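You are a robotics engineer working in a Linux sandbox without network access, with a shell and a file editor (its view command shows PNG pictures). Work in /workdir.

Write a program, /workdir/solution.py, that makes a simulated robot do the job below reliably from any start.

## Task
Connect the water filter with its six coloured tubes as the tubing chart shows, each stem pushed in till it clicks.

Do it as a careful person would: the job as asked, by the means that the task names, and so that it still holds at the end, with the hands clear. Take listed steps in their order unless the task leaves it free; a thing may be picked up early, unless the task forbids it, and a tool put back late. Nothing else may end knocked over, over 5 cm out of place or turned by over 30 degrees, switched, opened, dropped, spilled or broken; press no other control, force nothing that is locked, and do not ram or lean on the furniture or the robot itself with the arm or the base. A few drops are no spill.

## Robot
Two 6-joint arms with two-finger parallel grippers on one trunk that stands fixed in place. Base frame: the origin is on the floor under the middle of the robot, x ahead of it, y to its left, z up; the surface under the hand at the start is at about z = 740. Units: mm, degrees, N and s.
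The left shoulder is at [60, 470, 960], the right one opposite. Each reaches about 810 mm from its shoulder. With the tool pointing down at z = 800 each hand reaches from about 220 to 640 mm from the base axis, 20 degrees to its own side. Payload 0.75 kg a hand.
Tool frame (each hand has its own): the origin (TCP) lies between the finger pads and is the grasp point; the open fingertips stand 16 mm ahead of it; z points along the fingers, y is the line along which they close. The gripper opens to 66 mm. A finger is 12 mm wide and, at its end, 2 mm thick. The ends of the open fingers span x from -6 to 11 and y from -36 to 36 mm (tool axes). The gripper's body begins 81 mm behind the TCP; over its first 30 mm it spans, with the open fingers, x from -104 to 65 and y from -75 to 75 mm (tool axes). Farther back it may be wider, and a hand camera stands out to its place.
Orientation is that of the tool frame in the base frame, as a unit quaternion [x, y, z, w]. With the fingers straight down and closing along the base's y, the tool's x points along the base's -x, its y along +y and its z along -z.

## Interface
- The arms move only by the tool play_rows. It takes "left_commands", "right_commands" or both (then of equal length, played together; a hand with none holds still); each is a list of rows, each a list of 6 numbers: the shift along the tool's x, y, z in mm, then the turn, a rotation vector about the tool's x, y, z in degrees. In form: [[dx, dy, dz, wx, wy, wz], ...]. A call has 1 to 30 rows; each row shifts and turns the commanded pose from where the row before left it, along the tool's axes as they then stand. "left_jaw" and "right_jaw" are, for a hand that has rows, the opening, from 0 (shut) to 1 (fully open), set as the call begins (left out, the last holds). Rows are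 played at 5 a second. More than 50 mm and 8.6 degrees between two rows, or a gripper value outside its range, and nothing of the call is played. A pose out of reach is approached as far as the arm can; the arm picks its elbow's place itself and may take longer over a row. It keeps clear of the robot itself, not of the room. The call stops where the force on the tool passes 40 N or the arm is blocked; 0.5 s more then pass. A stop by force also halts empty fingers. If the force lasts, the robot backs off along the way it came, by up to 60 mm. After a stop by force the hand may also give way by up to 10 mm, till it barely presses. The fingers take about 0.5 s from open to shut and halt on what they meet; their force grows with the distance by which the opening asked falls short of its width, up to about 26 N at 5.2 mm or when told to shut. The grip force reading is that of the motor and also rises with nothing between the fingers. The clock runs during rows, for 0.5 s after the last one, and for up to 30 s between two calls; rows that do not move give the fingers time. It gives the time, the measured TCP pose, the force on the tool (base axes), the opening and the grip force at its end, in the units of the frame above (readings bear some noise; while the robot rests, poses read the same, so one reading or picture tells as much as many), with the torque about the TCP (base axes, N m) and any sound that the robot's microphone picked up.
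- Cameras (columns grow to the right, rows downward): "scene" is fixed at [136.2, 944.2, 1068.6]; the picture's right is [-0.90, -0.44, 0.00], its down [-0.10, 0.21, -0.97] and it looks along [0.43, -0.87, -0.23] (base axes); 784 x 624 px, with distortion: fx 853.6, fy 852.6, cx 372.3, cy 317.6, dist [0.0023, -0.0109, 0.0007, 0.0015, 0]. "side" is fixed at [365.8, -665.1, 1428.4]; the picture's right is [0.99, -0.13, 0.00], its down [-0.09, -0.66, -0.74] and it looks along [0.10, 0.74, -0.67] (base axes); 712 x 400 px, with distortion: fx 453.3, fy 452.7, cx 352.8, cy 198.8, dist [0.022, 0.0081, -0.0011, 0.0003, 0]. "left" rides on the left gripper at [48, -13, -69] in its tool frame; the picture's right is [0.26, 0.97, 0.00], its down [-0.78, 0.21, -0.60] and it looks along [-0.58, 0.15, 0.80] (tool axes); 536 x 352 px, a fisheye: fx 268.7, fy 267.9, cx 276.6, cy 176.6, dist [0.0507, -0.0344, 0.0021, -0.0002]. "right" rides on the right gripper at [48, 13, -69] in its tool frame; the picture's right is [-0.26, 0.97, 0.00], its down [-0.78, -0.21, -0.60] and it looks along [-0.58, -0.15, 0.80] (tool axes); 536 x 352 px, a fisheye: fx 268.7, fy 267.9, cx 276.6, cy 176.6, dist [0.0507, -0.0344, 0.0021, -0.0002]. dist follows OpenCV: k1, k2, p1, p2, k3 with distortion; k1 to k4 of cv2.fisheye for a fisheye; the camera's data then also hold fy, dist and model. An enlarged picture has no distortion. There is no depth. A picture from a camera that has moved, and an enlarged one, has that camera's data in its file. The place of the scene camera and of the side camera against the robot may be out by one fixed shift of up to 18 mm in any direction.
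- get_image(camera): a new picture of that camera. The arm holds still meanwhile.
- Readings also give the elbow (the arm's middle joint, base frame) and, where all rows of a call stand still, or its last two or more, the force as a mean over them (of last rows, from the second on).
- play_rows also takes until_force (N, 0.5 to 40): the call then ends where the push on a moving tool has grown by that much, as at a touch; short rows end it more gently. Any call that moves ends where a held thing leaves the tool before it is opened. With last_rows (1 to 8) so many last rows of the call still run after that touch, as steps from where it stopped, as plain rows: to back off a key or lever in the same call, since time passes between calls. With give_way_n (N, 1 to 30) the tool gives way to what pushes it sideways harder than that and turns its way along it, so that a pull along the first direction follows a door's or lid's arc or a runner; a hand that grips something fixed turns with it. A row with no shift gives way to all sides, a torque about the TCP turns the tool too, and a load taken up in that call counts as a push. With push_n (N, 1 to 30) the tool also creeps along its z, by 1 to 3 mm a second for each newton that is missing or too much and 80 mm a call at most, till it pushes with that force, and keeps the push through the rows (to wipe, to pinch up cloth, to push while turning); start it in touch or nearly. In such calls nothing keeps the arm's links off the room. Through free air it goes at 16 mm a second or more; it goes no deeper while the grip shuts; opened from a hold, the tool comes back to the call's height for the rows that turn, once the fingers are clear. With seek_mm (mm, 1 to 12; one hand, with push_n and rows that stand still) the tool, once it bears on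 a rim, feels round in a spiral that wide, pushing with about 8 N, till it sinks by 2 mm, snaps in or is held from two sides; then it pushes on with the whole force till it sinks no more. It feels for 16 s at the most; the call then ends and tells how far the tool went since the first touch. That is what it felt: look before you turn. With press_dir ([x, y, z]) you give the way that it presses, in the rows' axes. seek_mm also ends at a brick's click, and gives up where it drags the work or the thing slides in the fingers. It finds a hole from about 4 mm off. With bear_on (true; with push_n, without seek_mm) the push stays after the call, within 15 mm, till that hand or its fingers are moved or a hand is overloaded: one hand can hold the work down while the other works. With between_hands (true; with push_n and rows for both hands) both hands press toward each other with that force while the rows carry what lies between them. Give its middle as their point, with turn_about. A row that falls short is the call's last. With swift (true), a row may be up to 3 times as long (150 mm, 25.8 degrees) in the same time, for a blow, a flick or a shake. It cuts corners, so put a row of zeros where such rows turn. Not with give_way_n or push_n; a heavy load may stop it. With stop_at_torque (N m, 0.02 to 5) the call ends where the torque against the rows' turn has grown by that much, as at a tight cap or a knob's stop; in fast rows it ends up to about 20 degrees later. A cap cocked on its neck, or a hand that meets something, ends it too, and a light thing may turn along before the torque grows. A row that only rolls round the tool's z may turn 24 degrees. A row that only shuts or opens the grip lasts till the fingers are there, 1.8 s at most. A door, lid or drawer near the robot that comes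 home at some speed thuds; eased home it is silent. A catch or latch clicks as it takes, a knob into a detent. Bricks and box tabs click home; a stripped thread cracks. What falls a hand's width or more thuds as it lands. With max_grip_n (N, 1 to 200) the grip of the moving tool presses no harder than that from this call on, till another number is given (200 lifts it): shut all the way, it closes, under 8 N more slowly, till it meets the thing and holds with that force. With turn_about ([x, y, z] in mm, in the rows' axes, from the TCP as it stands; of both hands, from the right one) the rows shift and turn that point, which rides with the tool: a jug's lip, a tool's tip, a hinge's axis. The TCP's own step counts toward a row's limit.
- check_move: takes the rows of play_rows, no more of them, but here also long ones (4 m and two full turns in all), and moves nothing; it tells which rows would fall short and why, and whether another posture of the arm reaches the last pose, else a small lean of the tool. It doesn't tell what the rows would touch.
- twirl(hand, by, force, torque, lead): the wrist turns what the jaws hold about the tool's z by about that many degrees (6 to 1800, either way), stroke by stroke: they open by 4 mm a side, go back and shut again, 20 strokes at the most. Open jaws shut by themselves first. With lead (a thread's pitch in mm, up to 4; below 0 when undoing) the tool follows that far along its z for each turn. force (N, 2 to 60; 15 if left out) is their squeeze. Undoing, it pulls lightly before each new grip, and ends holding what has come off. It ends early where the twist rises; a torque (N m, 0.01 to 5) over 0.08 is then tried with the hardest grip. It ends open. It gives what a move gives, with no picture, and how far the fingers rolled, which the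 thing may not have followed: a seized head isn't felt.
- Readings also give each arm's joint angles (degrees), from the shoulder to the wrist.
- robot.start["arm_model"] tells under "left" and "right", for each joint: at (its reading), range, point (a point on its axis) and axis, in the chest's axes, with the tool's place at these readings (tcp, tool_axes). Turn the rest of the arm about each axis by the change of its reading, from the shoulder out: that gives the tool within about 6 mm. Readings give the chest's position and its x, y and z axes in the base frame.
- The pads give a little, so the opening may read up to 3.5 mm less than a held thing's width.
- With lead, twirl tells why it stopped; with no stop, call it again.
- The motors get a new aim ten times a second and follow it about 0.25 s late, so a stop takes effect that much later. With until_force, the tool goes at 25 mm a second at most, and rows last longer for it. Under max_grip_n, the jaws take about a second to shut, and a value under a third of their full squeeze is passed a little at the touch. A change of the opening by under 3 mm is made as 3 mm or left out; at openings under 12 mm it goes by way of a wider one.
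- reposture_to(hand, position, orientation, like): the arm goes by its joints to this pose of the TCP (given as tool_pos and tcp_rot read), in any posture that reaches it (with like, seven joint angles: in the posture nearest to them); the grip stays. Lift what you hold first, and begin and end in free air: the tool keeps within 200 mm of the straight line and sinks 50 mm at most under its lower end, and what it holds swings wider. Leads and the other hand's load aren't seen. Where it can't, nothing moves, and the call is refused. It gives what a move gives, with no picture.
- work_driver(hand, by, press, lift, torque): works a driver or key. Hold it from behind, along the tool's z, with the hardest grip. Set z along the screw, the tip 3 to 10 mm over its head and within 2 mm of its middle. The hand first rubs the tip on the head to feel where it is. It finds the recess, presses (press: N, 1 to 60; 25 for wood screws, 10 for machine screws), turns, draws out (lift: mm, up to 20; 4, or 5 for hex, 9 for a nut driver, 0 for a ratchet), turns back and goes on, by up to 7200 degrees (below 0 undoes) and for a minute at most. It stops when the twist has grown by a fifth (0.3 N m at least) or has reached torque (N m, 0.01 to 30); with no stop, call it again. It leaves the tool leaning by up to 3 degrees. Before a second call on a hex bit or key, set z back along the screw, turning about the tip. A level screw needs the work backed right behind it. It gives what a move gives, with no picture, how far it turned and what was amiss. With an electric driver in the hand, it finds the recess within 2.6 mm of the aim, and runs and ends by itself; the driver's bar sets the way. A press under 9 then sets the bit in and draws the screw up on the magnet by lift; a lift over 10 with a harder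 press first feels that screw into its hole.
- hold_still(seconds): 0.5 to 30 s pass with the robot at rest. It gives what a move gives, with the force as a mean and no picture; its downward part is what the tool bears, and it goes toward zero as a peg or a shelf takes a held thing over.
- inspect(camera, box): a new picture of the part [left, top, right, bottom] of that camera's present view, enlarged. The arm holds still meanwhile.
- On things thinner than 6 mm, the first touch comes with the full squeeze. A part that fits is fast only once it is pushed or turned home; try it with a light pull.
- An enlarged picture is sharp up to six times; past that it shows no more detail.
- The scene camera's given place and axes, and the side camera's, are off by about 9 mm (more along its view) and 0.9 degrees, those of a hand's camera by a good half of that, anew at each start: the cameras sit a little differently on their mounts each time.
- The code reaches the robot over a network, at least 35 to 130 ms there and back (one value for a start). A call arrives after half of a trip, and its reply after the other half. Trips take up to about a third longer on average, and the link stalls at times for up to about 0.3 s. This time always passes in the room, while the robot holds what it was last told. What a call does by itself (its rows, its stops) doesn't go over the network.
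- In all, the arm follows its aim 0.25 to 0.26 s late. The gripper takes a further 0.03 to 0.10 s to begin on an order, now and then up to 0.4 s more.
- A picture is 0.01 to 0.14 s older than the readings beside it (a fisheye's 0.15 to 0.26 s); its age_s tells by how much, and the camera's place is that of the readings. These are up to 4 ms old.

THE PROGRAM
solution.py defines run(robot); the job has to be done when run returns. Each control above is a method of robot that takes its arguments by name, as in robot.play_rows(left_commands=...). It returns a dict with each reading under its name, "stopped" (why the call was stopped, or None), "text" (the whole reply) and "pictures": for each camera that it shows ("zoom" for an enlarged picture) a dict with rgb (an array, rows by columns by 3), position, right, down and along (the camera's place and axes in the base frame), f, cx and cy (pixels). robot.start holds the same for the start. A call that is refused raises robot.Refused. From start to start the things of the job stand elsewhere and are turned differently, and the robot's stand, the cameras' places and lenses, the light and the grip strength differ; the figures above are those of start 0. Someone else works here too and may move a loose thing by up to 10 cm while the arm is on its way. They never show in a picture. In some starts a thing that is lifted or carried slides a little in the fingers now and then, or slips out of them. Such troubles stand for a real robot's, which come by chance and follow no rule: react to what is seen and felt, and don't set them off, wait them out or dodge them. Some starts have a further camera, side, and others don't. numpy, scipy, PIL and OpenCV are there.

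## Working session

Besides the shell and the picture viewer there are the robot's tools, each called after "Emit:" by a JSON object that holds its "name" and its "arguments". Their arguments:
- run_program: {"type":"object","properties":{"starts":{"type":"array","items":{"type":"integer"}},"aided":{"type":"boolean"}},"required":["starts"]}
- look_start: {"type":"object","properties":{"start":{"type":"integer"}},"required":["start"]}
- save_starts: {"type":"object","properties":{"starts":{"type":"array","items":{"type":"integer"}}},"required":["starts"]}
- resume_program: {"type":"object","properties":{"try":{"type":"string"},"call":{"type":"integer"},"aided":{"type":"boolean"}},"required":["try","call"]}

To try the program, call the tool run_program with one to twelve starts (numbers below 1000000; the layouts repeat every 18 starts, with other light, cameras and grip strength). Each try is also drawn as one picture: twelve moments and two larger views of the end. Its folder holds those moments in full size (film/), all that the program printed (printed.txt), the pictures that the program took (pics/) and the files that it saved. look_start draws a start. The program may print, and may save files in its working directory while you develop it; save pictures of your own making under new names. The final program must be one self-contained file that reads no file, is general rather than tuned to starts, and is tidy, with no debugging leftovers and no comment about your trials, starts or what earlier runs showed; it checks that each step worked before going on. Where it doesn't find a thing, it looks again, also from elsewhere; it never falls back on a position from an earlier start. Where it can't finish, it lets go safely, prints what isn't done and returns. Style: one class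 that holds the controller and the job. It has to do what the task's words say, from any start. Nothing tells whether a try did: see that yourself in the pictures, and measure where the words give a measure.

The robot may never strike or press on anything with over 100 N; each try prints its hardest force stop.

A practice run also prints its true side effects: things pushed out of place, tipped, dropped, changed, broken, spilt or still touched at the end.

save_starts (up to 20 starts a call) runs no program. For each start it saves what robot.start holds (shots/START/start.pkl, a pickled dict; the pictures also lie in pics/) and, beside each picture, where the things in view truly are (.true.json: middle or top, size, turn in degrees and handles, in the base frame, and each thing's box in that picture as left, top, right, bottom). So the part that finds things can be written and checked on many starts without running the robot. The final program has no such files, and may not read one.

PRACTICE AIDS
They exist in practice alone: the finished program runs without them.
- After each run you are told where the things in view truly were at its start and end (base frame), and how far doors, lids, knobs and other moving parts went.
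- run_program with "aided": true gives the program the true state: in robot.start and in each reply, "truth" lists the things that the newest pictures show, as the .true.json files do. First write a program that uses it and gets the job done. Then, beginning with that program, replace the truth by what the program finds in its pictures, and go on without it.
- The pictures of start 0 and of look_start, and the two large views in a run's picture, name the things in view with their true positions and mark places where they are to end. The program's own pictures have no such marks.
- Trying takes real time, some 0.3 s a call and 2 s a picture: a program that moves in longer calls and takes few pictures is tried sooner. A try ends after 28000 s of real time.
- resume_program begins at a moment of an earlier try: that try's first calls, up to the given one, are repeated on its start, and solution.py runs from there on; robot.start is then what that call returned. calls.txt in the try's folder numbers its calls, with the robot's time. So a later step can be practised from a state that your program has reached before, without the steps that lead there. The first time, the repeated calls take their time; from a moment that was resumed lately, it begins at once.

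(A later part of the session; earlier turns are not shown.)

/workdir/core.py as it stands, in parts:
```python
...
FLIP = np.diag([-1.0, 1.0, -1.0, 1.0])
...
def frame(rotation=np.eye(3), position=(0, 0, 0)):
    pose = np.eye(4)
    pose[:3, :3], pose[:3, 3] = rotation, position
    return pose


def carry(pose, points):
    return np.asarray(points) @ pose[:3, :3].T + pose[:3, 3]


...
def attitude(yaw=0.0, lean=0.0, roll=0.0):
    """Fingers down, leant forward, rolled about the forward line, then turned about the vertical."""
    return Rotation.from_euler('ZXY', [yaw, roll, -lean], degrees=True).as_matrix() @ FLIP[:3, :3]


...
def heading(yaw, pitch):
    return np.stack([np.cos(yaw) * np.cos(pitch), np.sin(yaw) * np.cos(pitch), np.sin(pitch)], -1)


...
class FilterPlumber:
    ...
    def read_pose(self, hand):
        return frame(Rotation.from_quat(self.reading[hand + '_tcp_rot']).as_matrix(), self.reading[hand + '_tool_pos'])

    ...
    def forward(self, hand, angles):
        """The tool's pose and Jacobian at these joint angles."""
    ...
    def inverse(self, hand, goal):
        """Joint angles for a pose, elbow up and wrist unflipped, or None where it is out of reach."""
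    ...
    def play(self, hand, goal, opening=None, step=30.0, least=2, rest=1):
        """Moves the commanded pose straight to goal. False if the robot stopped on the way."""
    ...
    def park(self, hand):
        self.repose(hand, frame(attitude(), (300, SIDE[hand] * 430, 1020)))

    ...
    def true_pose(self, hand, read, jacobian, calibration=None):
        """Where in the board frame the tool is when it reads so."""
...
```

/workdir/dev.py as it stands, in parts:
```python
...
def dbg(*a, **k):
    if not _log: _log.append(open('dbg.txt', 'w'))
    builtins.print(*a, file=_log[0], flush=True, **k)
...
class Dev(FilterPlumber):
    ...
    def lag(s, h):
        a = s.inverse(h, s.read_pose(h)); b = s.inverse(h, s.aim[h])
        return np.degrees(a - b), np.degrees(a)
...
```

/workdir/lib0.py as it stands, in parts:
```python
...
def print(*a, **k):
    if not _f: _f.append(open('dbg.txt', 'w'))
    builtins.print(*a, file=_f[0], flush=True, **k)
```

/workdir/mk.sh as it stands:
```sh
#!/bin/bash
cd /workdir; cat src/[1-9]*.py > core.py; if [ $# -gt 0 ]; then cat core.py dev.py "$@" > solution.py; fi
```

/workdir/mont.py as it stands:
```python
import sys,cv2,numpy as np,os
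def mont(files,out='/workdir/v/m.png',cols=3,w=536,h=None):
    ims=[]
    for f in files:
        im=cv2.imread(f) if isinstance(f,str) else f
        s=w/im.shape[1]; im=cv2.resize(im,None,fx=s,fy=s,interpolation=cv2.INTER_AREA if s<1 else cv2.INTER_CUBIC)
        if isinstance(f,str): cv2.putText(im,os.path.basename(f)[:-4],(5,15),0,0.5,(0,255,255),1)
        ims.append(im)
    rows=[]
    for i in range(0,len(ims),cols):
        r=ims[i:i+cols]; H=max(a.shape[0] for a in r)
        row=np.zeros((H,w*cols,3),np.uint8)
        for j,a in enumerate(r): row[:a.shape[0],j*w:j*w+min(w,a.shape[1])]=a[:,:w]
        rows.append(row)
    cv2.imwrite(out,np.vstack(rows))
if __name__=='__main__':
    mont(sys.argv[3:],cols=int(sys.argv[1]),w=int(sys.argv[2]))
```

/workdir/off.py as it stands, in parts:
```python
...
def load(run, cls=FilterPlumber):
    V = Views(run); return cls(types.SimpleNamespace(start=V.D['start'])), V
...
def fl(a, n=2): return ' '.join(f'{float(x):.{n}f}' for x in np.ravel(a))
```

View /workdir/v/m.png

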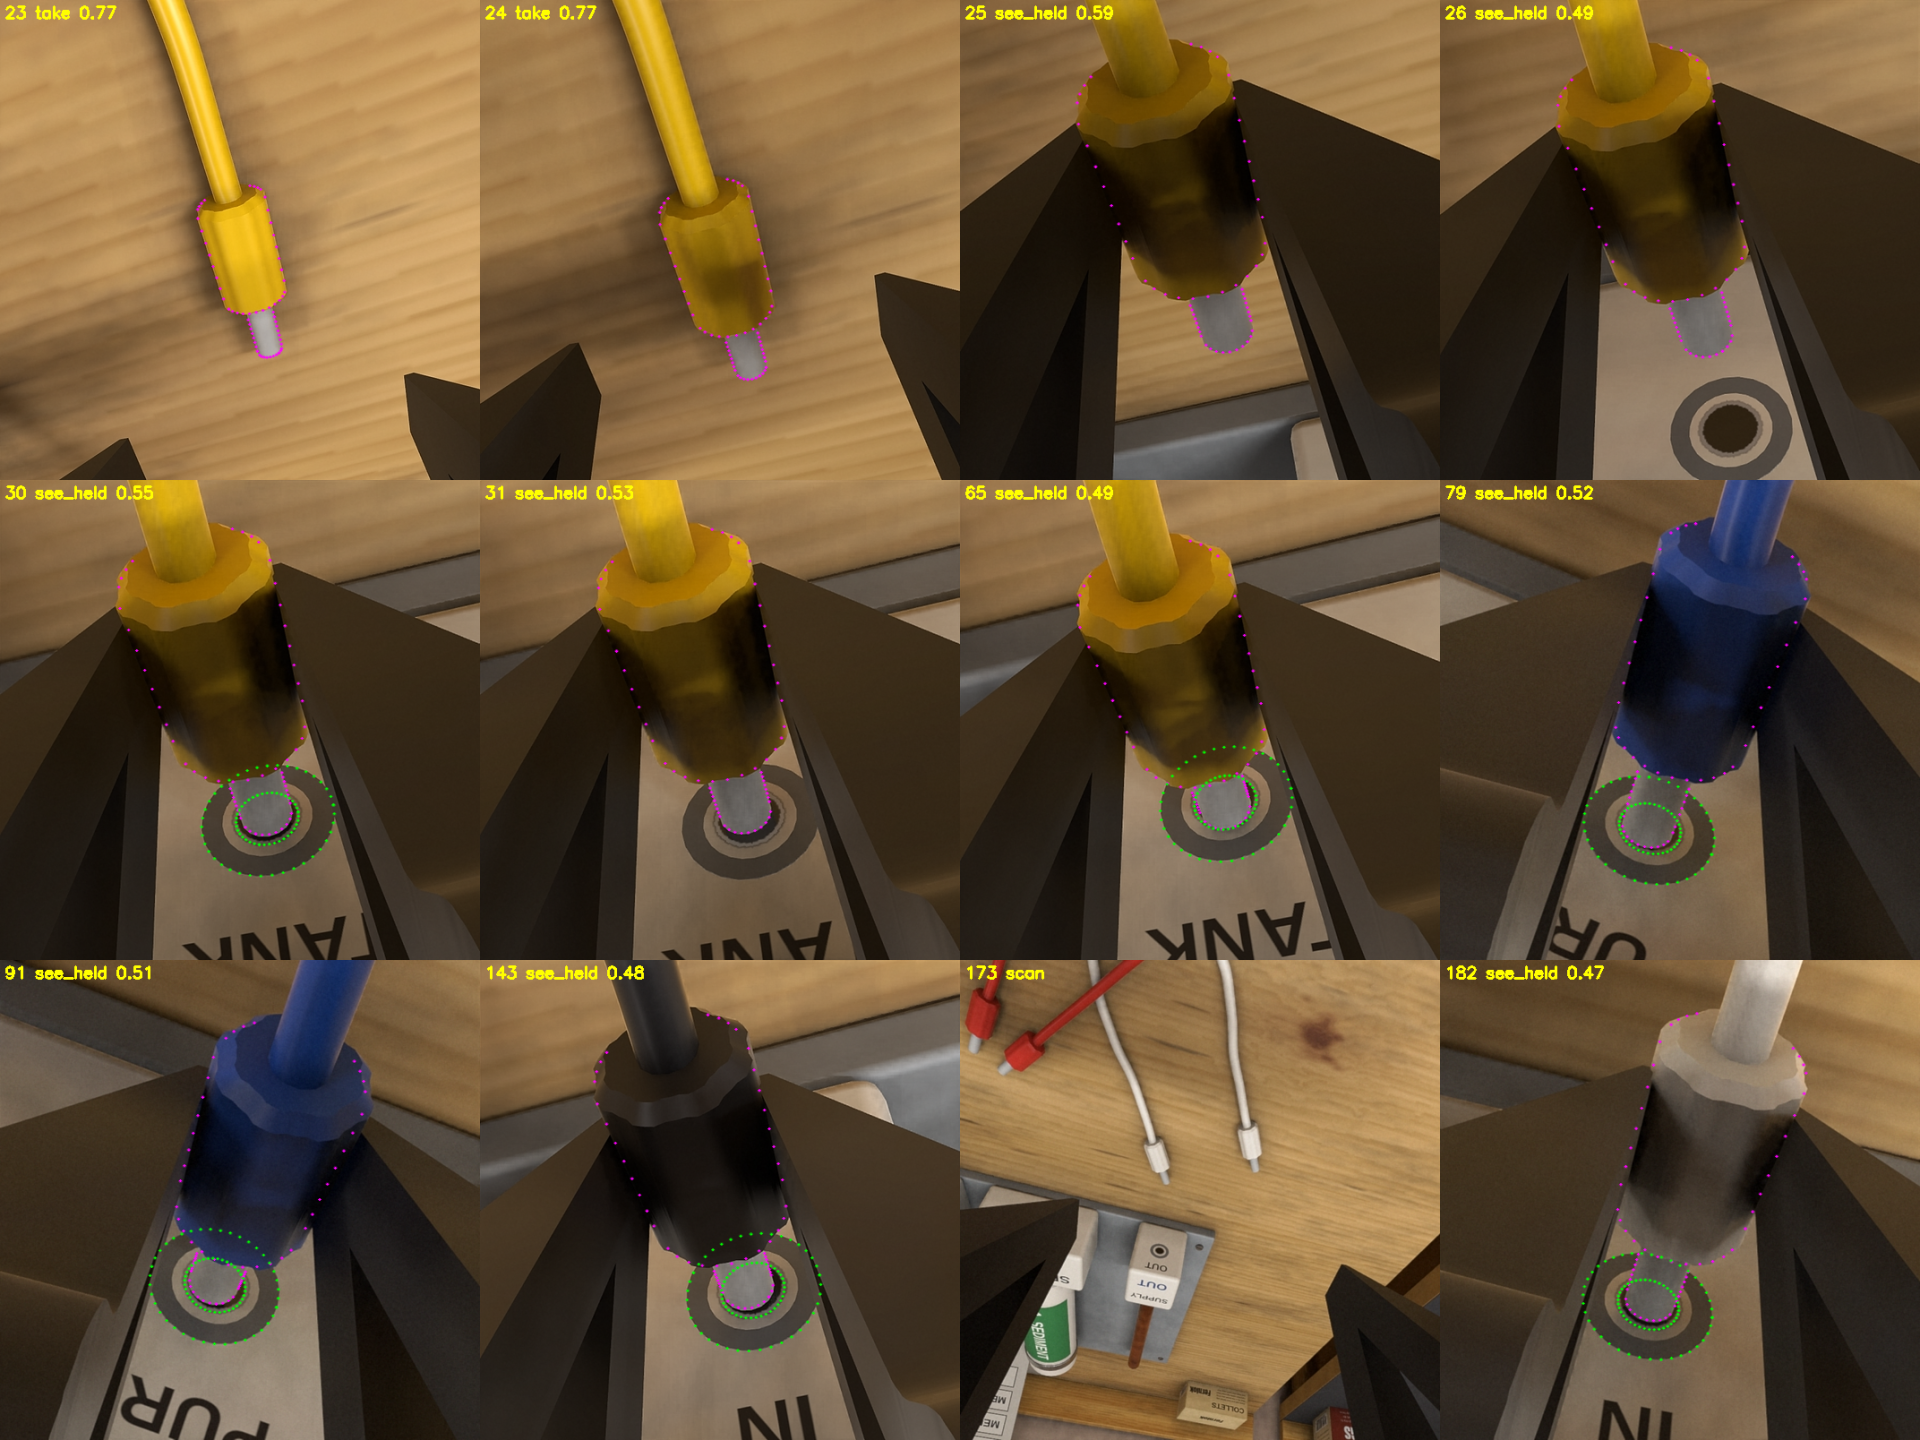

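```bash
cd /workdir && cat > t5.py <<'E'
from off import *
import sys
j, V = load('runs/013_start0')
def tr(t, c): return [(x['centre'], x['yaw'], x['tilt']) for x in t or [] if x['name'] == c + ' stem plug' and x['centre'][2] > 770]
for i, m in enumerate(V.meta):
    if m['tag'] == 'see_held' and (i + 1 == len(V) or V.meta[i + 1]['tag'] != 'see_held' or V.meta[i - 2]['tag'] != 'see_held'):
        f = m['fits'][0]; h = m['hand']; j.calibration[h] = m['cal']; T = j.true_pose(h, m['read'], m['jacobian']) @ FLIP
        d = T[:3, :3] @ heading(*f['plug'][3:]); c = carry(T, f['plug'][:3] + 8 * heading(*f['plug'][3:]))
        print(i, f['colour'], fl(c, 1), 'yaw', fl(np.degrees(np.arctan2(d[1], d[0])), 1), 'pitch', fl(np.degrees(np.arcsin(d[2])), 1), tr(m['truth'], f['colour']))
for n0, n1, c in ((340, 347, 'blue'), (402, 411, 'blue'), (672, 678, 'black'), (818, 824, 'green')):
    for n in range(n0, n1): print(n + 1, c, tr(V.D['calls'][n][2].get('truth'), c))
E
python3 t5.py
```

```text
25 yellow -145.7 -652.2 77.4 yaw -3.7 pitch -0.8 []
26 yellow -41.1 -639.6 43.8 yaw 0.2 pitch 0.8 []
56 yellow -19.8 -639.9 43.4 yaw -1.5 pitch 2.2 []
60 yellow -96.1 -656.1 75.2 yaw -40.8 pitch -2.3 []
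61 yellow -40.5 -641.2 44.0 yaw -0.8 pitch 0.4 []
65 yellow -21.8 -639.8 47.3 yaw -0.3 pitch 0.3 []
69 blue -111.3 -169.3 76.2 yaw -17.2 pitch -1.5 [([410.0, 250.0, 815.0], -107.0, 91)]
70 blue -41.3 -376.0 45.0 yaw 0.1 pitch 0.6 [([480.0, 44.0, 784.0], -90.0, 92)]
79 blue -22.8 -375.3 46.8 yaw 1.3 pitch 3.7 [([498.0, 45.0, 787.0], -90.0, 96)]
86 blue -110.0 -270.0 66.4 yaw 68.9 pitch -5.8 [([410.0, 149.0, 806.0], -21.0, 86)]
87 blue -41.4 -375.5 45.2 yaw 0.7 pitch 0.5 [([479.0, 45.0, 785.0], -90.0, 92)]
91 blue -22.5 -375.4 46.7 yaw 1.0 pitch -0.4 [([498.0, 45.0, 787.0], -90.0, 92)]
98 blue -67.3 -445.3 61.2 yaw -42.6 pitch -13.3 [([454.0, -26.0, 800.0], -145.0, 73), ([513.0, 45.0, 785.0], -89.0, 91)]
102 black -78.4 -501.7 63.8 yaw 4.1 pitch -4.0 [([443.0, -81.0, 803.0], -86.0, 89)]
103 black -39.7 -505.5 44.2 yaw 0.1 pitch 1.0 [([482.0, -85.0, 784.0], -90.0, 93)]
133 black -20.9 -503.1 42.5 yaw -1.5 pitch 0.6 [([501.0, -83.0, 782.0], -91.0, 93)]
138 black -49.2 -505.2 75.7 yaw 0.8 pitch -2.4 [([472.0, -85.0, 815.0], -89.0, 90)]
139 black -41.6 -506.3 44.1 yaw -0.0 pitch 0.3 [([479.0, -86.0, 784.0], -90.0, 92)]
143 black -21.7 -505.0 45.8 yaw -0.8 pitch 0.2 [([500.0, -85.0, 785.0], -91.0, 93)]
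150 black -57.0 -419.8 54.5 yaw 11.4 pitch -2.0 [([462.0, 0.0, 795.0], -78.0, 89), ([508.0, -84.0, 784.0], -91.0, 93)]
151 black -39.8 -423.9 45.7 yaw -0.9 pitch 1.0 [([479.0, -4.0, 787.0], -90.0, 92), ([508.0, -84.0, 784.0], -91.0, 93)]
155 black -22.4 -425.7 45.8 yaw -0.8 pitch -0.2 [([497.0, -5.0, 786.0], -90.0, 91), ([508.0, -84.0, 784.0], -91.0, 93)]
159 green -71.8 -326.4 79.8 yaw -36.7 pitch -0.8 [([449.0, 93.0, 819.0], -127.0, 91)]
160 green -41.4 -255.6 46.1 yaw 0.0 pitch -0.6 [([480.0, 164.0, 785.0], -90.0, 92)]
169 green -22.3 -255.7 46.8 yaw 0.6 pitch 1.3 [([499.0, 164.0, 786.0], -90.0, 94)]
177 white -90.7 -14.8 72.2 yaw 25.8 pitch -3.0 [([430.0, 406.0, 811.0], -65.0, 90)]
178 white -43.2 -204.4 44.6 yaw 0.2 pitch -0.2 [([479.0, 216.0, 783.0], -90.0, 93)]
182 white -22.1 -205.2 47.1 yaw 0.4 pitch -0.3 [([499.0, 215.0, 786.0], -90.0, 93)]
189 white -108.1 -70.6 76.2 yaw 42.9 pitch -9.8 [([412.0, 350.0, 815.0], -47.0, 83), ([505.0, 215.0, 784.0], -88.0, 94)]
190 white -41.8 -136.5 45.3 yaw -0.2 pitch 0.3 [([479.0, 284.0, 784.0], -90.0, 92), ([505.0, 215.0, 784.0], -88.0, 94)]
194 white -22.4 -135.6 46.6 yaw 0.7 pitch 0.1 [([498.0, 285.0, 786.0], -90.0, 93), ([505.0, 215.0, 784.0], -88.0, 94)]
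341 blue [([503.0, 45.0, 783.0], -90.0, 96)]
342 blue [([504.0, 45.0, 783.0], -90.0, 96)]
343 blue [([505.0, 44.0, 783.0], -89.0, 96)]
344 blue [([505.0, 44.0, 782.0], -89.0, 99)]
345 blue [([505.0, 44.0, 782.0], -89.0, 101)]
346 blue [([505.0, 44.0, 782.0], -88.0, 101)]
347 blue [([505.0, 44.0, 782.0], -88.0, 101)]
403 blue [([502.0, 44.0, 785.0], -89.0, 92)]
404 blue [([504.0, 45.0, 785.0], -89.0, 92)]
405 blue [([506.0, 45.0, 784.0], -89.0, 92)]
406 blue [([510.0, 45.0, 784.0], -89.0, 92)]
407 blue [([510.0, 45.0, 785.0], -89.0, 92)]
408 blue [([511.0, 45.0, 785.0], -89.0, 91)]
409 blue [([512.0, 45.0, 785.0], -89.0, 91)]
410 blue [([513.0, 45.0, 785.0], -89.0, 91)]
411 blue [([513.0, 45.0, 785.0], -89.0, 91)]
673 black [([505.0, -84.0, 784.0], -91.0, 93)]
674 black [([506.0, -84.0, 784.0], -92.0, 93)]
675 black [([507.0, -84.0, 784.0], -92.0, 93)]
676 black [([508.0, -84.0, 784.0], -93.0, 93)]
677 black [([508.0, -84.0, 784.0], -93.0, 93)]
678 black [([508.0, -84.0, 784.0], -93.0, 93)]
819 green [([505.0, 165.0, 784.0], -89.0, 94)]
820 green [([505.0, 165.0, 784.0], -89.0, 94)]
821 green [([506.0, 165.0, 783.0], -88.0, 95)]
822 green [([506.0, 164.0, 783.0], -88.0, 96)]
823 green [([506.0, 164.0, 783.0], -88.0, 97)]
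824 green [([506.0, 164.0, 783.0], -88.0, 97)]
```

```bash
cd /workdir && cat > e2.py <<'E'
class Exp(Dev):
    def work(s):
        h = 'right'; s.park('left'); s.park(h)
        s.play(h, frame(attitude(0, 15), (420, -215, 850))); s.play(h, frame(attitude(0, 15), (440, -215, 830)))
        def q(): return np.degrees(s.inverse(h, s.read_pose(h)))
        def series(name, d, n, **k):
            out = []; c = s.inverse(h, s.aim[h]); q0 = q()
            for i in range(n):
                c = c + np.radians(d) * ((-1) ** i if 'alt' in name else 1); s.play(h, s.forward(h, c)[0], **k); out.append(q() - q0)
            out = np.array(out); dbg(name, 'lag', fl(s.lag(h)[0], 2))
            for jn in range(6):
                if abs(out[:, jn]).max() > .07: dbg('   j', jn, fl(out[:, jn], 2))
        Z = np.zeros(6); I = np.eye(6)
        series('zero', Z, 6)
        series('j0', .1 * I[0], 10, least=3); series('j0-', -.1 * I[0], 10, least=3)
        series('j1 alt', -I[1], 8, least=3)
        series('j1', .1 * I[1], 10, least=3); series('j2', -.1 * I[2], 10, least=3); series('j2+', .1 * I[2], 12, least=3)
        series('j4', .1 * I[4], 12, least=3); series('j4-', -.1 * I[4], 12, least=3)
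        series('j3', .1 * I[3], 12, least=3)
        series('j0 1row', .1 * I[0], 10, least=1); series('j0 8row', .1 * I[0], 10, least=8)
        series('j1 1row', .1 * I[1], 10, least=1, rest=0); series('j1 8row', .1 * I[1], 10, least=8)
        series('j1-', -.3 * I[1], 14, least=3)
E
./mk.sh e2.py
```

```text
(no output)
```

Emit:
{"name": "run_program", "arguments": {"starts": [0], "aided": true}}

```text
start 0: the program ran to its end; ended at 240 s after 160 calls; force stops 0; side effects: none; picture: runs/014_start0/film.png
truly, at the start (base frame, mm): red tube middle [316.0, 342.0, 746.0]; red stem plug middle [403.0, 299.0, 748.0], turned -134.0 degrees; red stem plug middle [390.0, 277.0, 748.0], turned -114.0 degrees; white tube middle [353.0, 393.0, 744.0]; white stem plug middle [422.0, 472.0, 747.0], turned -61.0 degrees; white stem plug middle [457.0, 405.0, 747.0], turned -64.0 degrees; green tube middle [376.0, 125.0, 744.0]; green stem plug middle [475.0, 94.0, 747.0], turned -127.0 degrees; green stem plug middle [434.0, 39.0, 747.0], turned -127.0 degrees; blue tube middle [318.0, 249.0, 744.0]; blue stem plug middle [436.0, 248.0, 747.0], turned -107.0 degrees; blue stem plug middle [416.0, 183.0, 747.0], turned -107.0 degrees; black tube middle [372.0, -50.0, 744.0]; black stem plug middle [467.0, -9.0, 747.0], turned -86.0 degrees; black stem plug middle [472.0, -77.0, 747.0], turned -86.0 degrees; yellow tube middle [370.0, -295.0, 752.0]
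truly, at the end (base frame, mm): red tube middle [316.0, 342.0, 746.0]; red stem plug middle [403.0, 299.0, 748.0], turned -134.0 degrees; red stem plug middle [390.0, 277.0, 748.0], turned -114.0 degrees; white tube middle [353.0, 393.0, 744.0]; white stem plug middle [422.0, 472.0, 747.0], turned -61.0 degrees; white stem plug middle [457.0, 405.0, 747.0], turned -64.0 degrees; green tube middle [376.0, 125.0, 744.0]; green stem plug middle [475.0, 94.0, 747.0], turned -127.0 degrees; green stem plug middle [434.0, 39.0, 747.0], turned -127.0 degrees; blue tube middle [318.0, 249.0, 744.0]; blue stem plug middle [436.0, 248.0, 747.0], turned -107.0 degrees; blue stem plug middle [416.0, 183.0, 747.0], turned -107.0 degrees; black tube middle [372.0, -50.0, 744.0]; black stem plug middle [467.0, -9.0, 747.0], turned -86.0 degrees; black stem plug middle [472.0, -77.0, 747.0], turned -86.0 degrees; yellow tube middle [370.0, -295.0, 752.0]
seated 0 missing [0, 1, 2, 3, 4, 5, 6, 7, 8, 9, 10]
```

```bash
cd /workdir && cat runs/014_start0/dbg.txt
```

```text
zero lag 0.20 0.27 0.46 -0.16 0.21 0.70
   j 1 0.05 0.13 0.16 0.20 0.17 0.19
   j 2 -0.12 -0.25 -0.32 -0.40 -0.37 -0.41
   j 3 0.02 0.05 0.05 0.06 -0.09 -0.08
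   j 4 0.06 0.11 0.16 0.19 0.13 0.15
   j 5 -0.04 -0.11 0.00 -0.03 0.17 0.14
j0 lag -0.35 0.53 0.14 0.09 -0.08 -0.04
   j 0 0.00 -0.03 -0.05 -0.02 0.16 0.25 0.26 0.31 0.44 0.45
   j 1 0.02 0.07 0.07 0.11 0.13 0.26 0.23 0.24 0.24 0.26
   j 2 -0.04 -0.05 -0.05 -0.12 -0.16 -0.31 -0.26 -0.23 -0.30 -0.32
   j 3 0.00 -0.11 0.05 0.06 0.04 0.04 0.42 0.27 0.26 0.25
   j 4 0.02 -0.11 -0.06 -0.04 0.00 0.03 -0.27 -0.38 -0.28 -0.29
   j 5 -0.00 -0.06 -0.42 -0.52 -0.44 -0.48 -1.05 -0.89 -0.76 -0.74
j0- lag 0.20 0.71 0.18 -0.15 0.02 0.26
   j 0 0.01 0.02 0.02 -0.02 -0.07 -0.07 -0.25 -0.29 -0.30 -0.45
   j 1 0.06 0.07 0.08 0.10 0.08 0.13 0.16 0.22 0.21 0.17
   j 2 -0.11 -0.12 -0.12 -0.12 -0.07 -0.02 -0.05 -0.12 -0.06 0.04
   j 3 0.02 0.02 0.02 0.02 0.03 -0.12 -0.07 -0.22 -0.23 -0.24
   j 4 0.21 0.22 0.20 0.18 0.14 0.12 0.10 0.21 0.16 0.09
   j 5 -0.03 -0.02 -0.02 -0.06 -0.10 0.01 -0.20 0.20 0.21 0.30
j1 alt lag -0.06 0.67 0.41 -0.01 -0.32 -0.16
   j 0 -0.13 -0.23 -0.17 -0.23 -0.17 -0.26 -0.25 -0.25
   j 1 0.01 -0.06 -0.03 -0.04 -0.05 -0.05 -0.07 -0.03
   j 2 0.00 -0.04 -0.02 0.04 0.02 -0.03 0.03 0.23
   j 3 0.32 0.23 0.32 0.07 0.32 0.34 0.46 0.14
   j 4 0.27 0.12 0.16 -0.06 0.14 0.01 0.05 -0.34
   j 5 -0.50 -0.52 -0.53 -0.39 -0.53 -0.62 -0.70 -0.42
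j1 lag 0.01 0.27 0.04 0.09 0.54 -0.00
   j 0 0.08 0.10 0.10 0.10 0.10 0.08 0.06 0.08 0.11 0.06
   j 1 -0.05 -0.04 -0.02 0.02 0.03 0.06 0.11 0.14 0.61 0.60
   j 2 0.08 0.02 -0.02 -0.05 -0.04 -0.10 -0.09 -0.08 -0.34 -0.37
   j 3 -0.25 -0.24 -0.24 -0.24 -0.24 -0.10 -0.11 -0.13 -0.03 0.10
   j 4 0.32 0.36 0.38 0.38 0.36 0.46 0.40 0.36 0.91 0.86
   j 5 0.23 0.23 0.23 0.23 0.24 0.10 0.10 0.14 0.30 0.16
j2 lag 0.06 0.48 0.13 0.05 0.19 0.18
   j 0 0.00 0.06 0.08 0.12 0.06 0.07 0.06 0.05 0.10 0.06
   j 1 0.04 0.03 0.04 0.06 0.11 0.15 0.18 0.20 0.18 0.21
   j 2 -0.07 -0.05 -0.17 -0.23 -0.45 -0.54 -0.82 -0.86 -0.82 -0.90
   j 3 0.01 -0.11 0.13 0.02 0.07 0.08 0.14 -0.11 -0.27 -0.05
   j 4 0.03 0.10 0.23 0.19 0.18 0.24 0.31 0.34 0.25 -0.35
   j 5 -0.01 0.01 0.08 0.08 -0.04 -0.04 -0.12 0.16 0.33 0.18
j2+ lag 0.14 0.61 -0.23 -0.11 0.21 0.10
   j 0 -0.00 -0.00 -0.03 0.01 -0.01 0.04 0.04 0.09 0.03 0.07 0.08 0.08
   j 1 0.01 0.01 0.04 0.07 0.05 0.07 0.06 0.12 0.12 0.09 0.14 0.13
   j 2 0.05 0.05 0.07 0.09 0.39 0.40 0.46 0.47 0.53 0.68 0.64 0.84
   j 3 -0.02 -0.01 -0.01 -0.15 -0.09 -0.19 -0.21 -0.23 0.03 -0.14 -0.12 -0.16
   j 4 -0.06 0.10 0.04 0.09 -0.10 -0.07 -0.12 -0.03 -0.09 -0.10 0.04 0.02
   j 5 0.02 -0.00 -0.02 0.12 0.10 -0.13 -0.11 -0.04 -0.28 0.01 -0.12 -0.08
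j4 lag 0.06 0.66 0.20 0.50 -0.12 -0.57
   j 0 -0.04 0.04 0.02 0.02 -0.03 0.01 -0.03 0.02 -0.03 0.02 -0.00 -0.09
   j 1 0.02 -0.01 0.02 0.03 0.00 0.02 0.06 0.09 0.11 0.12 0.09 0.05
   j 2 -0.00 0.12 0.10 0.11 0.26 0.28 0.24 0.22 0.21 0.24 0.32 0.43
   j 3 0.13 -0.16 -0.01 -0.01 0.10 -0.04 0.10 -0.02 0.13 -0.01 0.11 0.61
   j 4 0.06 -0.01 0.21 0.35 0.30 0.36 0.43 0.67 0.74 0.79 0.81 0.87
   j 5 -0.13 0.16 0.02 0.00 -0.10 0.03 -0.11 -0.01 -0.16 -0.02 -0.12 -0.67
j4- lag 0.08 0.76 -0.13 0.16 0.92 -0.20
   j 1 0.03 0.03 0.02 0.08 0.06 0.05 0.05 0.06 0.04 0.05 0.09 0.10
   j 2 -0.03 -0.03 -0.01 -0.13 -0.17 -0.17 -0.17 -0.19 -0.17 -0.20 -0.30 -0.33
   j 3 -0.10 -0.10 -0.10 -0.09 -0.20 0.03 0.03 0.04 -0.10 0.03 -0.34 -0.34
   j 4 0.07 0.07 0.06 0.29 0.28 -0.05 -0.05 -0.04 -0.12 -0.18 -0.18 -0.16
   j 5 -0.07 -0.07 -0.08 0.01 0.11 -0.08 -0.08 -0.09 0.06 -0.08 0.35 0.37
j3 lag 0.36 0.89 -0.37 0.15 0.88 0.16
   j 0 0.07 0.08 0.10 0.07 0.08 0.10 0.07 0.08 0.10 0.09 0.10 0.28
   j 1 -0.01 0.04 0.06 0.01 0.02 0.03 0.09 0.10 0.10 0.10 0.10 0.13
   j 2 0.04 -0.12 -0.18 -0.08 -0.10 -0.11 -0.16 -0.18 -0.18 -0.19 -0.21 -0.24
   j 3 -0.16 0.24 0.24 0.45 0.45 0.45 0.92 0.92 0.91 1.23 1.23 1.20
   j 4 -0.10 0.10 0.14 -0.08 -0.07 -0.06 -0.06 -0.05 -0.05 -0.10 -0.07 -0.04
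   j 5 0.20 0.02 0.02 -0.01 -0.00 0.01 -0.11 -0.10 -0.08 0.15 0.16 0.36
j0 1row lag 0.11 0.94 -0.40 0.30 0.93 0.23
   j 0 0.01 0.23 0.30 0.38 0.46 0.54 0.71 0.75 0.75 0.75
   j 3 -0.00 -0.05 -0.07 -0.20 -0.21 -0.21 -0.24 0.16 0.15 0.14
   j 4 0.01 0.07 0.07 -0.06 -0.04 0.00 0.01 0.09 0.07 0.06
   j 5 0.01 0.37 0.45 0.42 0.50 0.45 0.53 0.05 0.07 0.07
j0 8row lag 0.69 1.04 -0.12 -0.25 0.74 1.20
   j 0 0.20 0.40 0.50 0.72 0.92 1.03 1.22 1.36 1.50 1.58
   j 1 -0.02 0.02 -0.00 -0.02 0.05 0.09 0.09 0.11 0.11 0.11
   j 2 0.07 0.03 0.10 0.18 0.15 0.11 0.16 0.14 0.23 0.28
   j 3 -0.14 -0.17 -0.21 -0.25 -0.30 -0.42 -0.45 -0.47 -0.52 -0.54
   j 4 -0.11 -0.10 -0.13 -0.16 -0.17 -0.07 -0.11 -0.09 -0.15 -0.19
   j 5 -0.04 0.07 0.21 0.35 0.58 0.66 0.64 0.68 0.87 0.97
j1 1row lag 0.88 0.29 0.03 -0.55 0.71 1.29
   j 0 0.05 0.12 0.14 0.14 0.13 0.16 0.21 0.17 0.13 0.19
   j 1 -0.01 0.02 -0.01 -0.01 -0.00 0.03 0.08 0.12 0.14 0.24
   j 2 0.03 -0.03 0.08 0.08 0.10 0.10 0.04 0.11 0.07 0.14
   j 3 -0.01 -0.14 -0.31 -0.29 -0.29 -0.30 -0.46 -0.28 -0.14 -0.31
   j 4 -0.00 0.13 -0.20 -0.04 -0.06 -0.08 -0.14 -0.05 0.03 -0.04
   j 5 0.06 0.33 0.38 0.35 0.35 0.39 0.67 0.05 -0.10 0.10
j1 8row lag 0.87 0.93 -0.54 -0.56 1.05 1.68
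   j 0 -0.04 -0.03 -0.05 -0.05 -0.03 -0.08 -0.09 -0.06 -0.01 -0.02
   j 1 0.14 0.23 0.52 0.61 0.77 0.97 1.01 1.32 1.41 1.64
   j 2 0.07 -0.00 -0.05 -0.10 -0.18 -0.23 -0.25 -0.47 -0.45 -0.57
   j 3 0.08 0.11 0.24 0.23 0.22 0.32 0.30 0.15 -0.13 -0.00
   j 4 -0.14 0.00 0.34 0.29 0.38 0.29 0.12 0.31 0.23 0.35
   j 5 -0.07 -0.20 -0.21 -0.20 -0.17 -0.28 -0.26 0.22 0.49 0.39
j1- lag 0.77 3.62 -1.60 -0.25 1.52 1.01
   j 0 -0.00 -0.03 -0.04 -0.06 -0.03 -0.02 -0.15 -0.06 -0.11 -0.09 -0.09 -0.09 -0.07 -0.10
   j 1 0.00 0.06 0.07 0.03 0.03 0.06 0.03 -0.06 -0.16 -0.40 -0.63 -0.87 -0.97 -1.51
   j 2 -0.34 -0.45 -0.51 -0.49 -0.54 -0.83 -0.86 -0.82 -0.90 -0.84 -0.85 -0.89 -1.10 -1.06
   j 3 -0.03 0.39 0.50 -0.09 -0.08 -0.14 0.35 0.11 0.47 0.11 0.17 0.42 0.26 0.31
   j 4 0.42 0.50 0.46 0.42 0.48 0.65 0.50 0.58 0.34 0.29 0.52 0.48 0.80 0.47
   j 5 0.07 -0.72 -0.70 -0.42 -0.40 -0.38 -0.85 -0.60 -0.79 -0.52 -0.60 -0.56 -0.49 -0.67
```

```bash
cd /workdir && ls && cat mk.sh && cat src/1head.py src/2arm.py
```

```text
an1.py
an2.py
an3.py
an4.py
an5.py
an6.py
an7.py
cam.py
core.py
dev.py
e0.py
e1.py
e2.py
fm.sh
lib0.py
mk.sh
mont.py
off.py
pics
runs
sfm.py
sfm2.py
shots
show.py
solution.py
src
start0
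t1.py
t2.py
t3.py
t4.py
t5.py
v
#!/bin/bash
cd /workdir; cat src/[1-9]*.py > core.py; if [ $# -gt 0 ]; then cat core.py dev.py "$@" > solution.py; fi
"""Connects the water filter's six tubes to their ports, guided by the two hand cameras."""
import cv2
import numpy as np
from scipy.optimize import least_squares
from scipy.spatial.transform import Rotation

HANDS = ('left', 'right')
SIDE = {'left': 1, 'right': -1}
JOINTS = [0, 1, 3, 4, 5, 6]
FULL_OPENING = 66.0

# Where a joint comes to rest against its command after turning up or down (friction and sag).
LAGS = np.radians([[-0.2, -0.4, -0.1, -0.25, -0.3, -0.25], [0.2, 1.8, 0.9, 0.25, 0.3, 0.25]])

# The grip's axes are the tool's with x forward and z up toward the wrist.
FLIP = np.diag([-1.0, 1.0, -1.0, 1.0])

# The board frame: origin on the table under the supply port, x into the ports, y to the left, z up.
PORT_HEIGHT = 45.0
PORTS = np.array([[0.0, -along, PORT_HEIGHT] for along in (0, 85, 135, 205, 255, 325, 375, 425, 505, 590, 640)])
RING_EDGES = ((8.5, 1.0), (5.5, -1.0), (4.0, 0.5))
CHART = {'yellow': (10,), 'blue': (6, 9), 'black': (7, 8), 'green': (4, 5), 'white': (2, 3), 'red': (0, 1)}
BOARD_GUESS = np.array([520.0, 370.0, 740.0])

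# A plug is given by the middle of its body and its yaw and pitch; lengths run from there toward the stem's tip.
BODY_RADIUS, BODY_END, STEM_RADIUS, STEM_END = 7.4, 12.0, 3.17, 28.0
GRIP_POINT = np.array([0.0, 0.0, 11.0])

# How far each part of a hand's calibration may be out: board shift and turn, joints, tool shift and turn.
CALIBRATION_SPREAD = np.r_[150, 200, 5, np.radians([0.3, 0.3, 4]), np.radians([1, 1, 2, 2]),
                           2, 2, 2, np.radians([0.8, 0.8, 4])]


def turn(vector):
    return cv2.Rodrigues(np.asarray(vector, float))[0]


def turn_vector(matrix):
    return Rotation.from_matrix(matrix[:3, :3]).as_rotvec()


def frame(rotation=np.eye(3), position=(0, 0, 0)):
    pose = np.eye(4)
    pose[:3, :3], pose[:3, 3] = rotation, position
    return pose


def carry(pose, points):
    return np.asarray(points) @ pose[:3, :3].T + pose[:3, 3]


def unit(vectors):
    return vectors / np.maximum(np.linalg.norm(vectors, axis=-1, keepdims=True), 1e-9)


def attitude(yaw=0.0, lean=0.0, roll=0.0):
    """Fingers down, leant forward, rolled about the forward line, then turned about the vertical."""
    return Rotation.from_euler('ZXY', [yaw, roll, -lean], degrees=True).as_matrix() @ FLIP[:3, :3]


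def ramp(values, low, high):
    return np.clip((values - low) / (high - low), 0, 1)


def heading(yaw, pitch):
    return np.stack([np.cos(yaw) * np.cos(pitch), np.sin(yaw) * np.cos(pitch), np.sin(pitch)], -1)


def project(view, points):
    """Pixels of points given in the camera's axes."""
    return points[..., :2] / np.maximum(points[..., 2:], 1.0) * view['f'] + [view['cx'] - 0.5, view['cy'] - 0.5]


def sample(image, pixels, outside=0.0):
    flat = pixels.reshape(-1, pixels.shape[-2], 2).astype(np.float32)
    values = cv2.remap(image, flat, None, cv2.INTER_LINEAR, borderValue=(outside,) * 4)
    return values.reshape(pixels.shape[:-1] + image.shape[2:])


def blur(image, width):
    return cv2.GaussianBlur(image, (0, 0), width)


def evolve(score, start, spread, scales, size=200, rounds=8):
    """The best parameters near start, by differential evolution on ever finer scales."""
    random = np.random.default_rng(0)
    flock = start + spread * random.normal(size=(5 * size, len(spread)))
    flock[0] = start
    for scale in scales:
        values = score(flock, scale)
        for _ in range(rounds):
            order = np.argsort(-values)[:size]
            flock, values = flock[order], values[order]
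            leader, one, other = (flock[random.integers(n, size=size)] for n in (size // 5, size, size))
            trials = leader + random.uniform(0.2, 0.9, (size, 1)) * (one - other)
            flock, values = np.vstack([flock, trials]), np.r_[values, score(trials, scale)]
    return flock[values.argmax()], values.max()


class FilterPlumber:
    def __init__(self, robot):
        self.robot = robot
        self.reading = robot.start
        self.arm = {hand: self.read_arm(hand) for hand in HANDS}
        self.aim = {hand: self.read_pose(hand) for hand in HANDS}
        self.lens = {hand: robot.start['pictures'][hand] for hand in HANDS}
        self.mount = {hand: self.read_mount(hand) for hand in HANDS}
        self.calibration = {hand: np.zeros(len(CALIBRATION_SPREAD)) for hand in HANDS}
        self.sightings = {hand: [] for hand in HANDS}
        self.lags = {hand: LAGS.copy() for hand in HANDS}
        self.wood = {}
        self.active = None
        self.seated = set()
        self.clicked = False

    # ---------------------------------------------------------------- arm model

    def read_arm(self, hand):
        model = self.robot.start['arm_model'][hand]
        chest = frame(np.array(self.reading['chest axes']).T, self.reading['chest position'])
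        tool = frame(Rotation.from_matrix(np.array(model['tool_axes']).T).as_matrix(), model['tcp'])
        return dict(at=np.radians(model['at'])[JOINTS], range=np.radians(model['range'])[JOINTS],
                    point=carry(chest, model['point'])[JOINTS],
                    axis=unit(np.array(model['axis'])[JOINTS] @ chest[:3, :3].T), tool=chest @ tool)

    def read_pose(self, hand):
        return frame(Rotation.from_quat(self.reading[hand + '_tcp_rot']).as_matrix(), self.reading[hand + '_tool_pos'])

    def read_mount(self, hand):
        lens = self.lens[hand]
        axes = Rotation.from_matrix(np.array([lens['right'], lens['down'], lens['along']]).T).as_matrix()
        return np.linalg.inv(self.read_pose(hand)) @ frame(axes, lens['position'])

    def forward(self, hand, angles):
        """The tool's pose and Jacobian at these joint angles."""
        arm, pose, axes, points = self.arm[hand], np.eye(4), [], []
        for axis, point, change in zip(arm['axis'], arm['point'], angles - arm['at']):
            axes.append(pose[:3, :3] @ axis)
            points.append(carry(pose, point))
            rotation = turn(axis * change)
            pose = pose @ frame(rotation, point - rotation @ point)
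        pose = pose @ arm['tool']
        return pose, np.vstack([np.cross(axes, pose[:3, 3] - np.array(points)).T, np.array(axes).T])

    def inverse(self, hand, goal):
        """Joint angles for a pose, elbow up and wrist unflipped, or None where it is out of reach."""
        offset = goal[:3, 3] - 200 * goal[:3, 2] - self.arm[hand]['point'][0]
        bearing = np.arctan2(offset[1], offset[0])
        angles = np.array([bearing, 0.6, 1.3, 0.0, 1.0, bearing])
        for _ in range(40):
            pose, jacobian = self.forward(hand, angles)
            miss = np.r_[goal[:3, 3] - pose[:3, 3], turn_vector(goal[:3, :3] @ pose[:3, :3].T)]
            change = np.linalg.lstsq(jacobian, miss, rcond=None)[0]
            angles = angles + change * min(1.0, 0.4 / (abs(change).max() + 1e-12))
            angles[[2, 4]] = np.maximum(angles[[2, 4]], 0.05)
            if abs(change).max() < 1e-6:
                low, high = self.arm[hand]['range'].T
                return angles if ((angles > low) & (angles < high)).all() else None
        return None

    # ---------------------------------------------------------------- motion

    def play(self, hand, goal, opening=None, step=30.0, least=2, rest=1):
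        """Moves the commanded pose straight to goal. False if the robot stopped on the way."""
        options = {} if opening is None else {hand + '_jaw': float(opening / FULL_OPENING)}
        pose = self.aim[hand]
        shift, twist = goal[:3, 3] - pose[:3, 3], turn_vector(pose[:3, :3].T @ goal[:3, :3])
        count = int(np.ceil(max(least, np.linalg.norm(shift) / step, np.degrees(np.linalg.norm(twist)) / 6)))
        rows = [[*((pose[:3, :3] @ turn(twist * k / count)).T @ shift / count), *np.degrees(twist / count)]
                for k in range(count)] + [[0.0] * 6] * rest
        for first in range(0, len(rows), 30):
            commands = {hand + '_commands': np.array(rows[first:first + 30]).tolist()}
            self.reading = self.robot.play_rows(**commands, **options)
            self.clicked |= any(word in self.reading['text'] for word in ('snap', 'click'))
            if self.reading['stopped']:
                self.aim[hand] = self.read_pose(hand)
                return False
        self.aim[hand] = goal
        return True

    def repose(self, hand, goal):
        """Goes to a pose by the joints, which also makes the commanded pose known again."""
        self.reading = self.robot.reposture_to(hand=hand, position=goal[:3, 3].tolist(),
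                                               orientation=Rotation.from_matrix(goal[:3, :3]).as_quat().tolist())
        self.aim[hand] = goal

    def where(self, hand):
        """The tool's pose in the board frame."""
        angles = np.radians(self.reading[hand + '_joint angles'])[JOINTS]
        return self.true_pose(hand, self.read_pose(hand), self.forward(hand, angles)[1])

    def angles_for(self, hand, goal):
        """The joint readings that put the tool at this pose in the board frame, or None."""
        read, jacobian = np.eye(4), np.zeros((6, 6))
        for _ in range(3):
            read = read @ np.linalg.inv(self.true_pose(hand, read, jacobian)) @ goal
            read = read @ np.linalg.inv(self.true_pose(hand, read, jacobian)) @ goal
            angles = self.inverse(hand, read)
            if angles is None:
                return None
            jacobian = self.forward(hand, angles)[1]
        return angles

    def turn_joints(self, hand, change, **options):
        """Turns the joints by so much, first taking up the slack that friction leaves in each."""
        before, aimed = self.inverse(hand, self.read_pose(hand)), self.inverse(hand, self.aim[hand])
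        up, down = self.lags[hand]
        lag = before - aimed
        slack = np.where(change > 0, np.maximum(lag - up, 0), np.minimum(lag - down, 0))
        aimed = aimed + change + slack * (abs(change) > np.radians(0.02))
        finished = self.play(hand, self.forward(hand, aimed)[0], **options)
        if finished:
            after = self.inverse(hand, self.read_pose(hand))
            for lags, sign in ((up, 1), (down, -1)):
                moved = (sign * (after - before) > np.radians(0.08)) & (sign * change > 0)
                lags[moved] += 0.6 * (after - aimed - lags)[moved]
        return finished

    def go(self, hand, goal, **options):
        angles = self.angles_for(hand, goal)
        return angles is not None and self.turn_joints(hand, angles - self.inverse(hand, self.read_pose(hand)), **options)

    def nudge(self, hand, shift, point=(0, 0, 0)):
        """Shifts a point of the tool a little by the three big joints alone, as the wrist moves in jerks."""
        pose, jacobian = self.forward(hand, self.inverse(hand, self.read_pose(hand)))
        rates = jacobian[:3, :3] + np.cross(jacobian[3:, :3].T, pose[:3, :3] @ point).T
        shift = turn(self.calibration[hand][3:6]).T @ shift
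        return self.turn_joints(hand, np.r_[np.linalg.solve(rates, shift), 0, 0, 0], least=3)

    def settle(self, hand, place, within, point=(0, 0, 0)):
        for _ in range(5):
            miss = place - carry(self.where(hand), point)
            if (abs(miss) < within).all() or not self.nudge(hand, miss, point):
                break
        return place - carry(self.where(hand), point)

    def set_jaw(self, hand, opening):
        self.play(hand, self.aim[hand], opening, rest=3)

    def park(self, hand):
        self.repose(hand, frame(attitude(), (300, SIDE[hand] * 430, 1020)))

    def use(self, hand):
        """Gets the other hand out of the way."""
        if self.active not in (None, hand):
            self.park(self.active)
        self.active = hand
```

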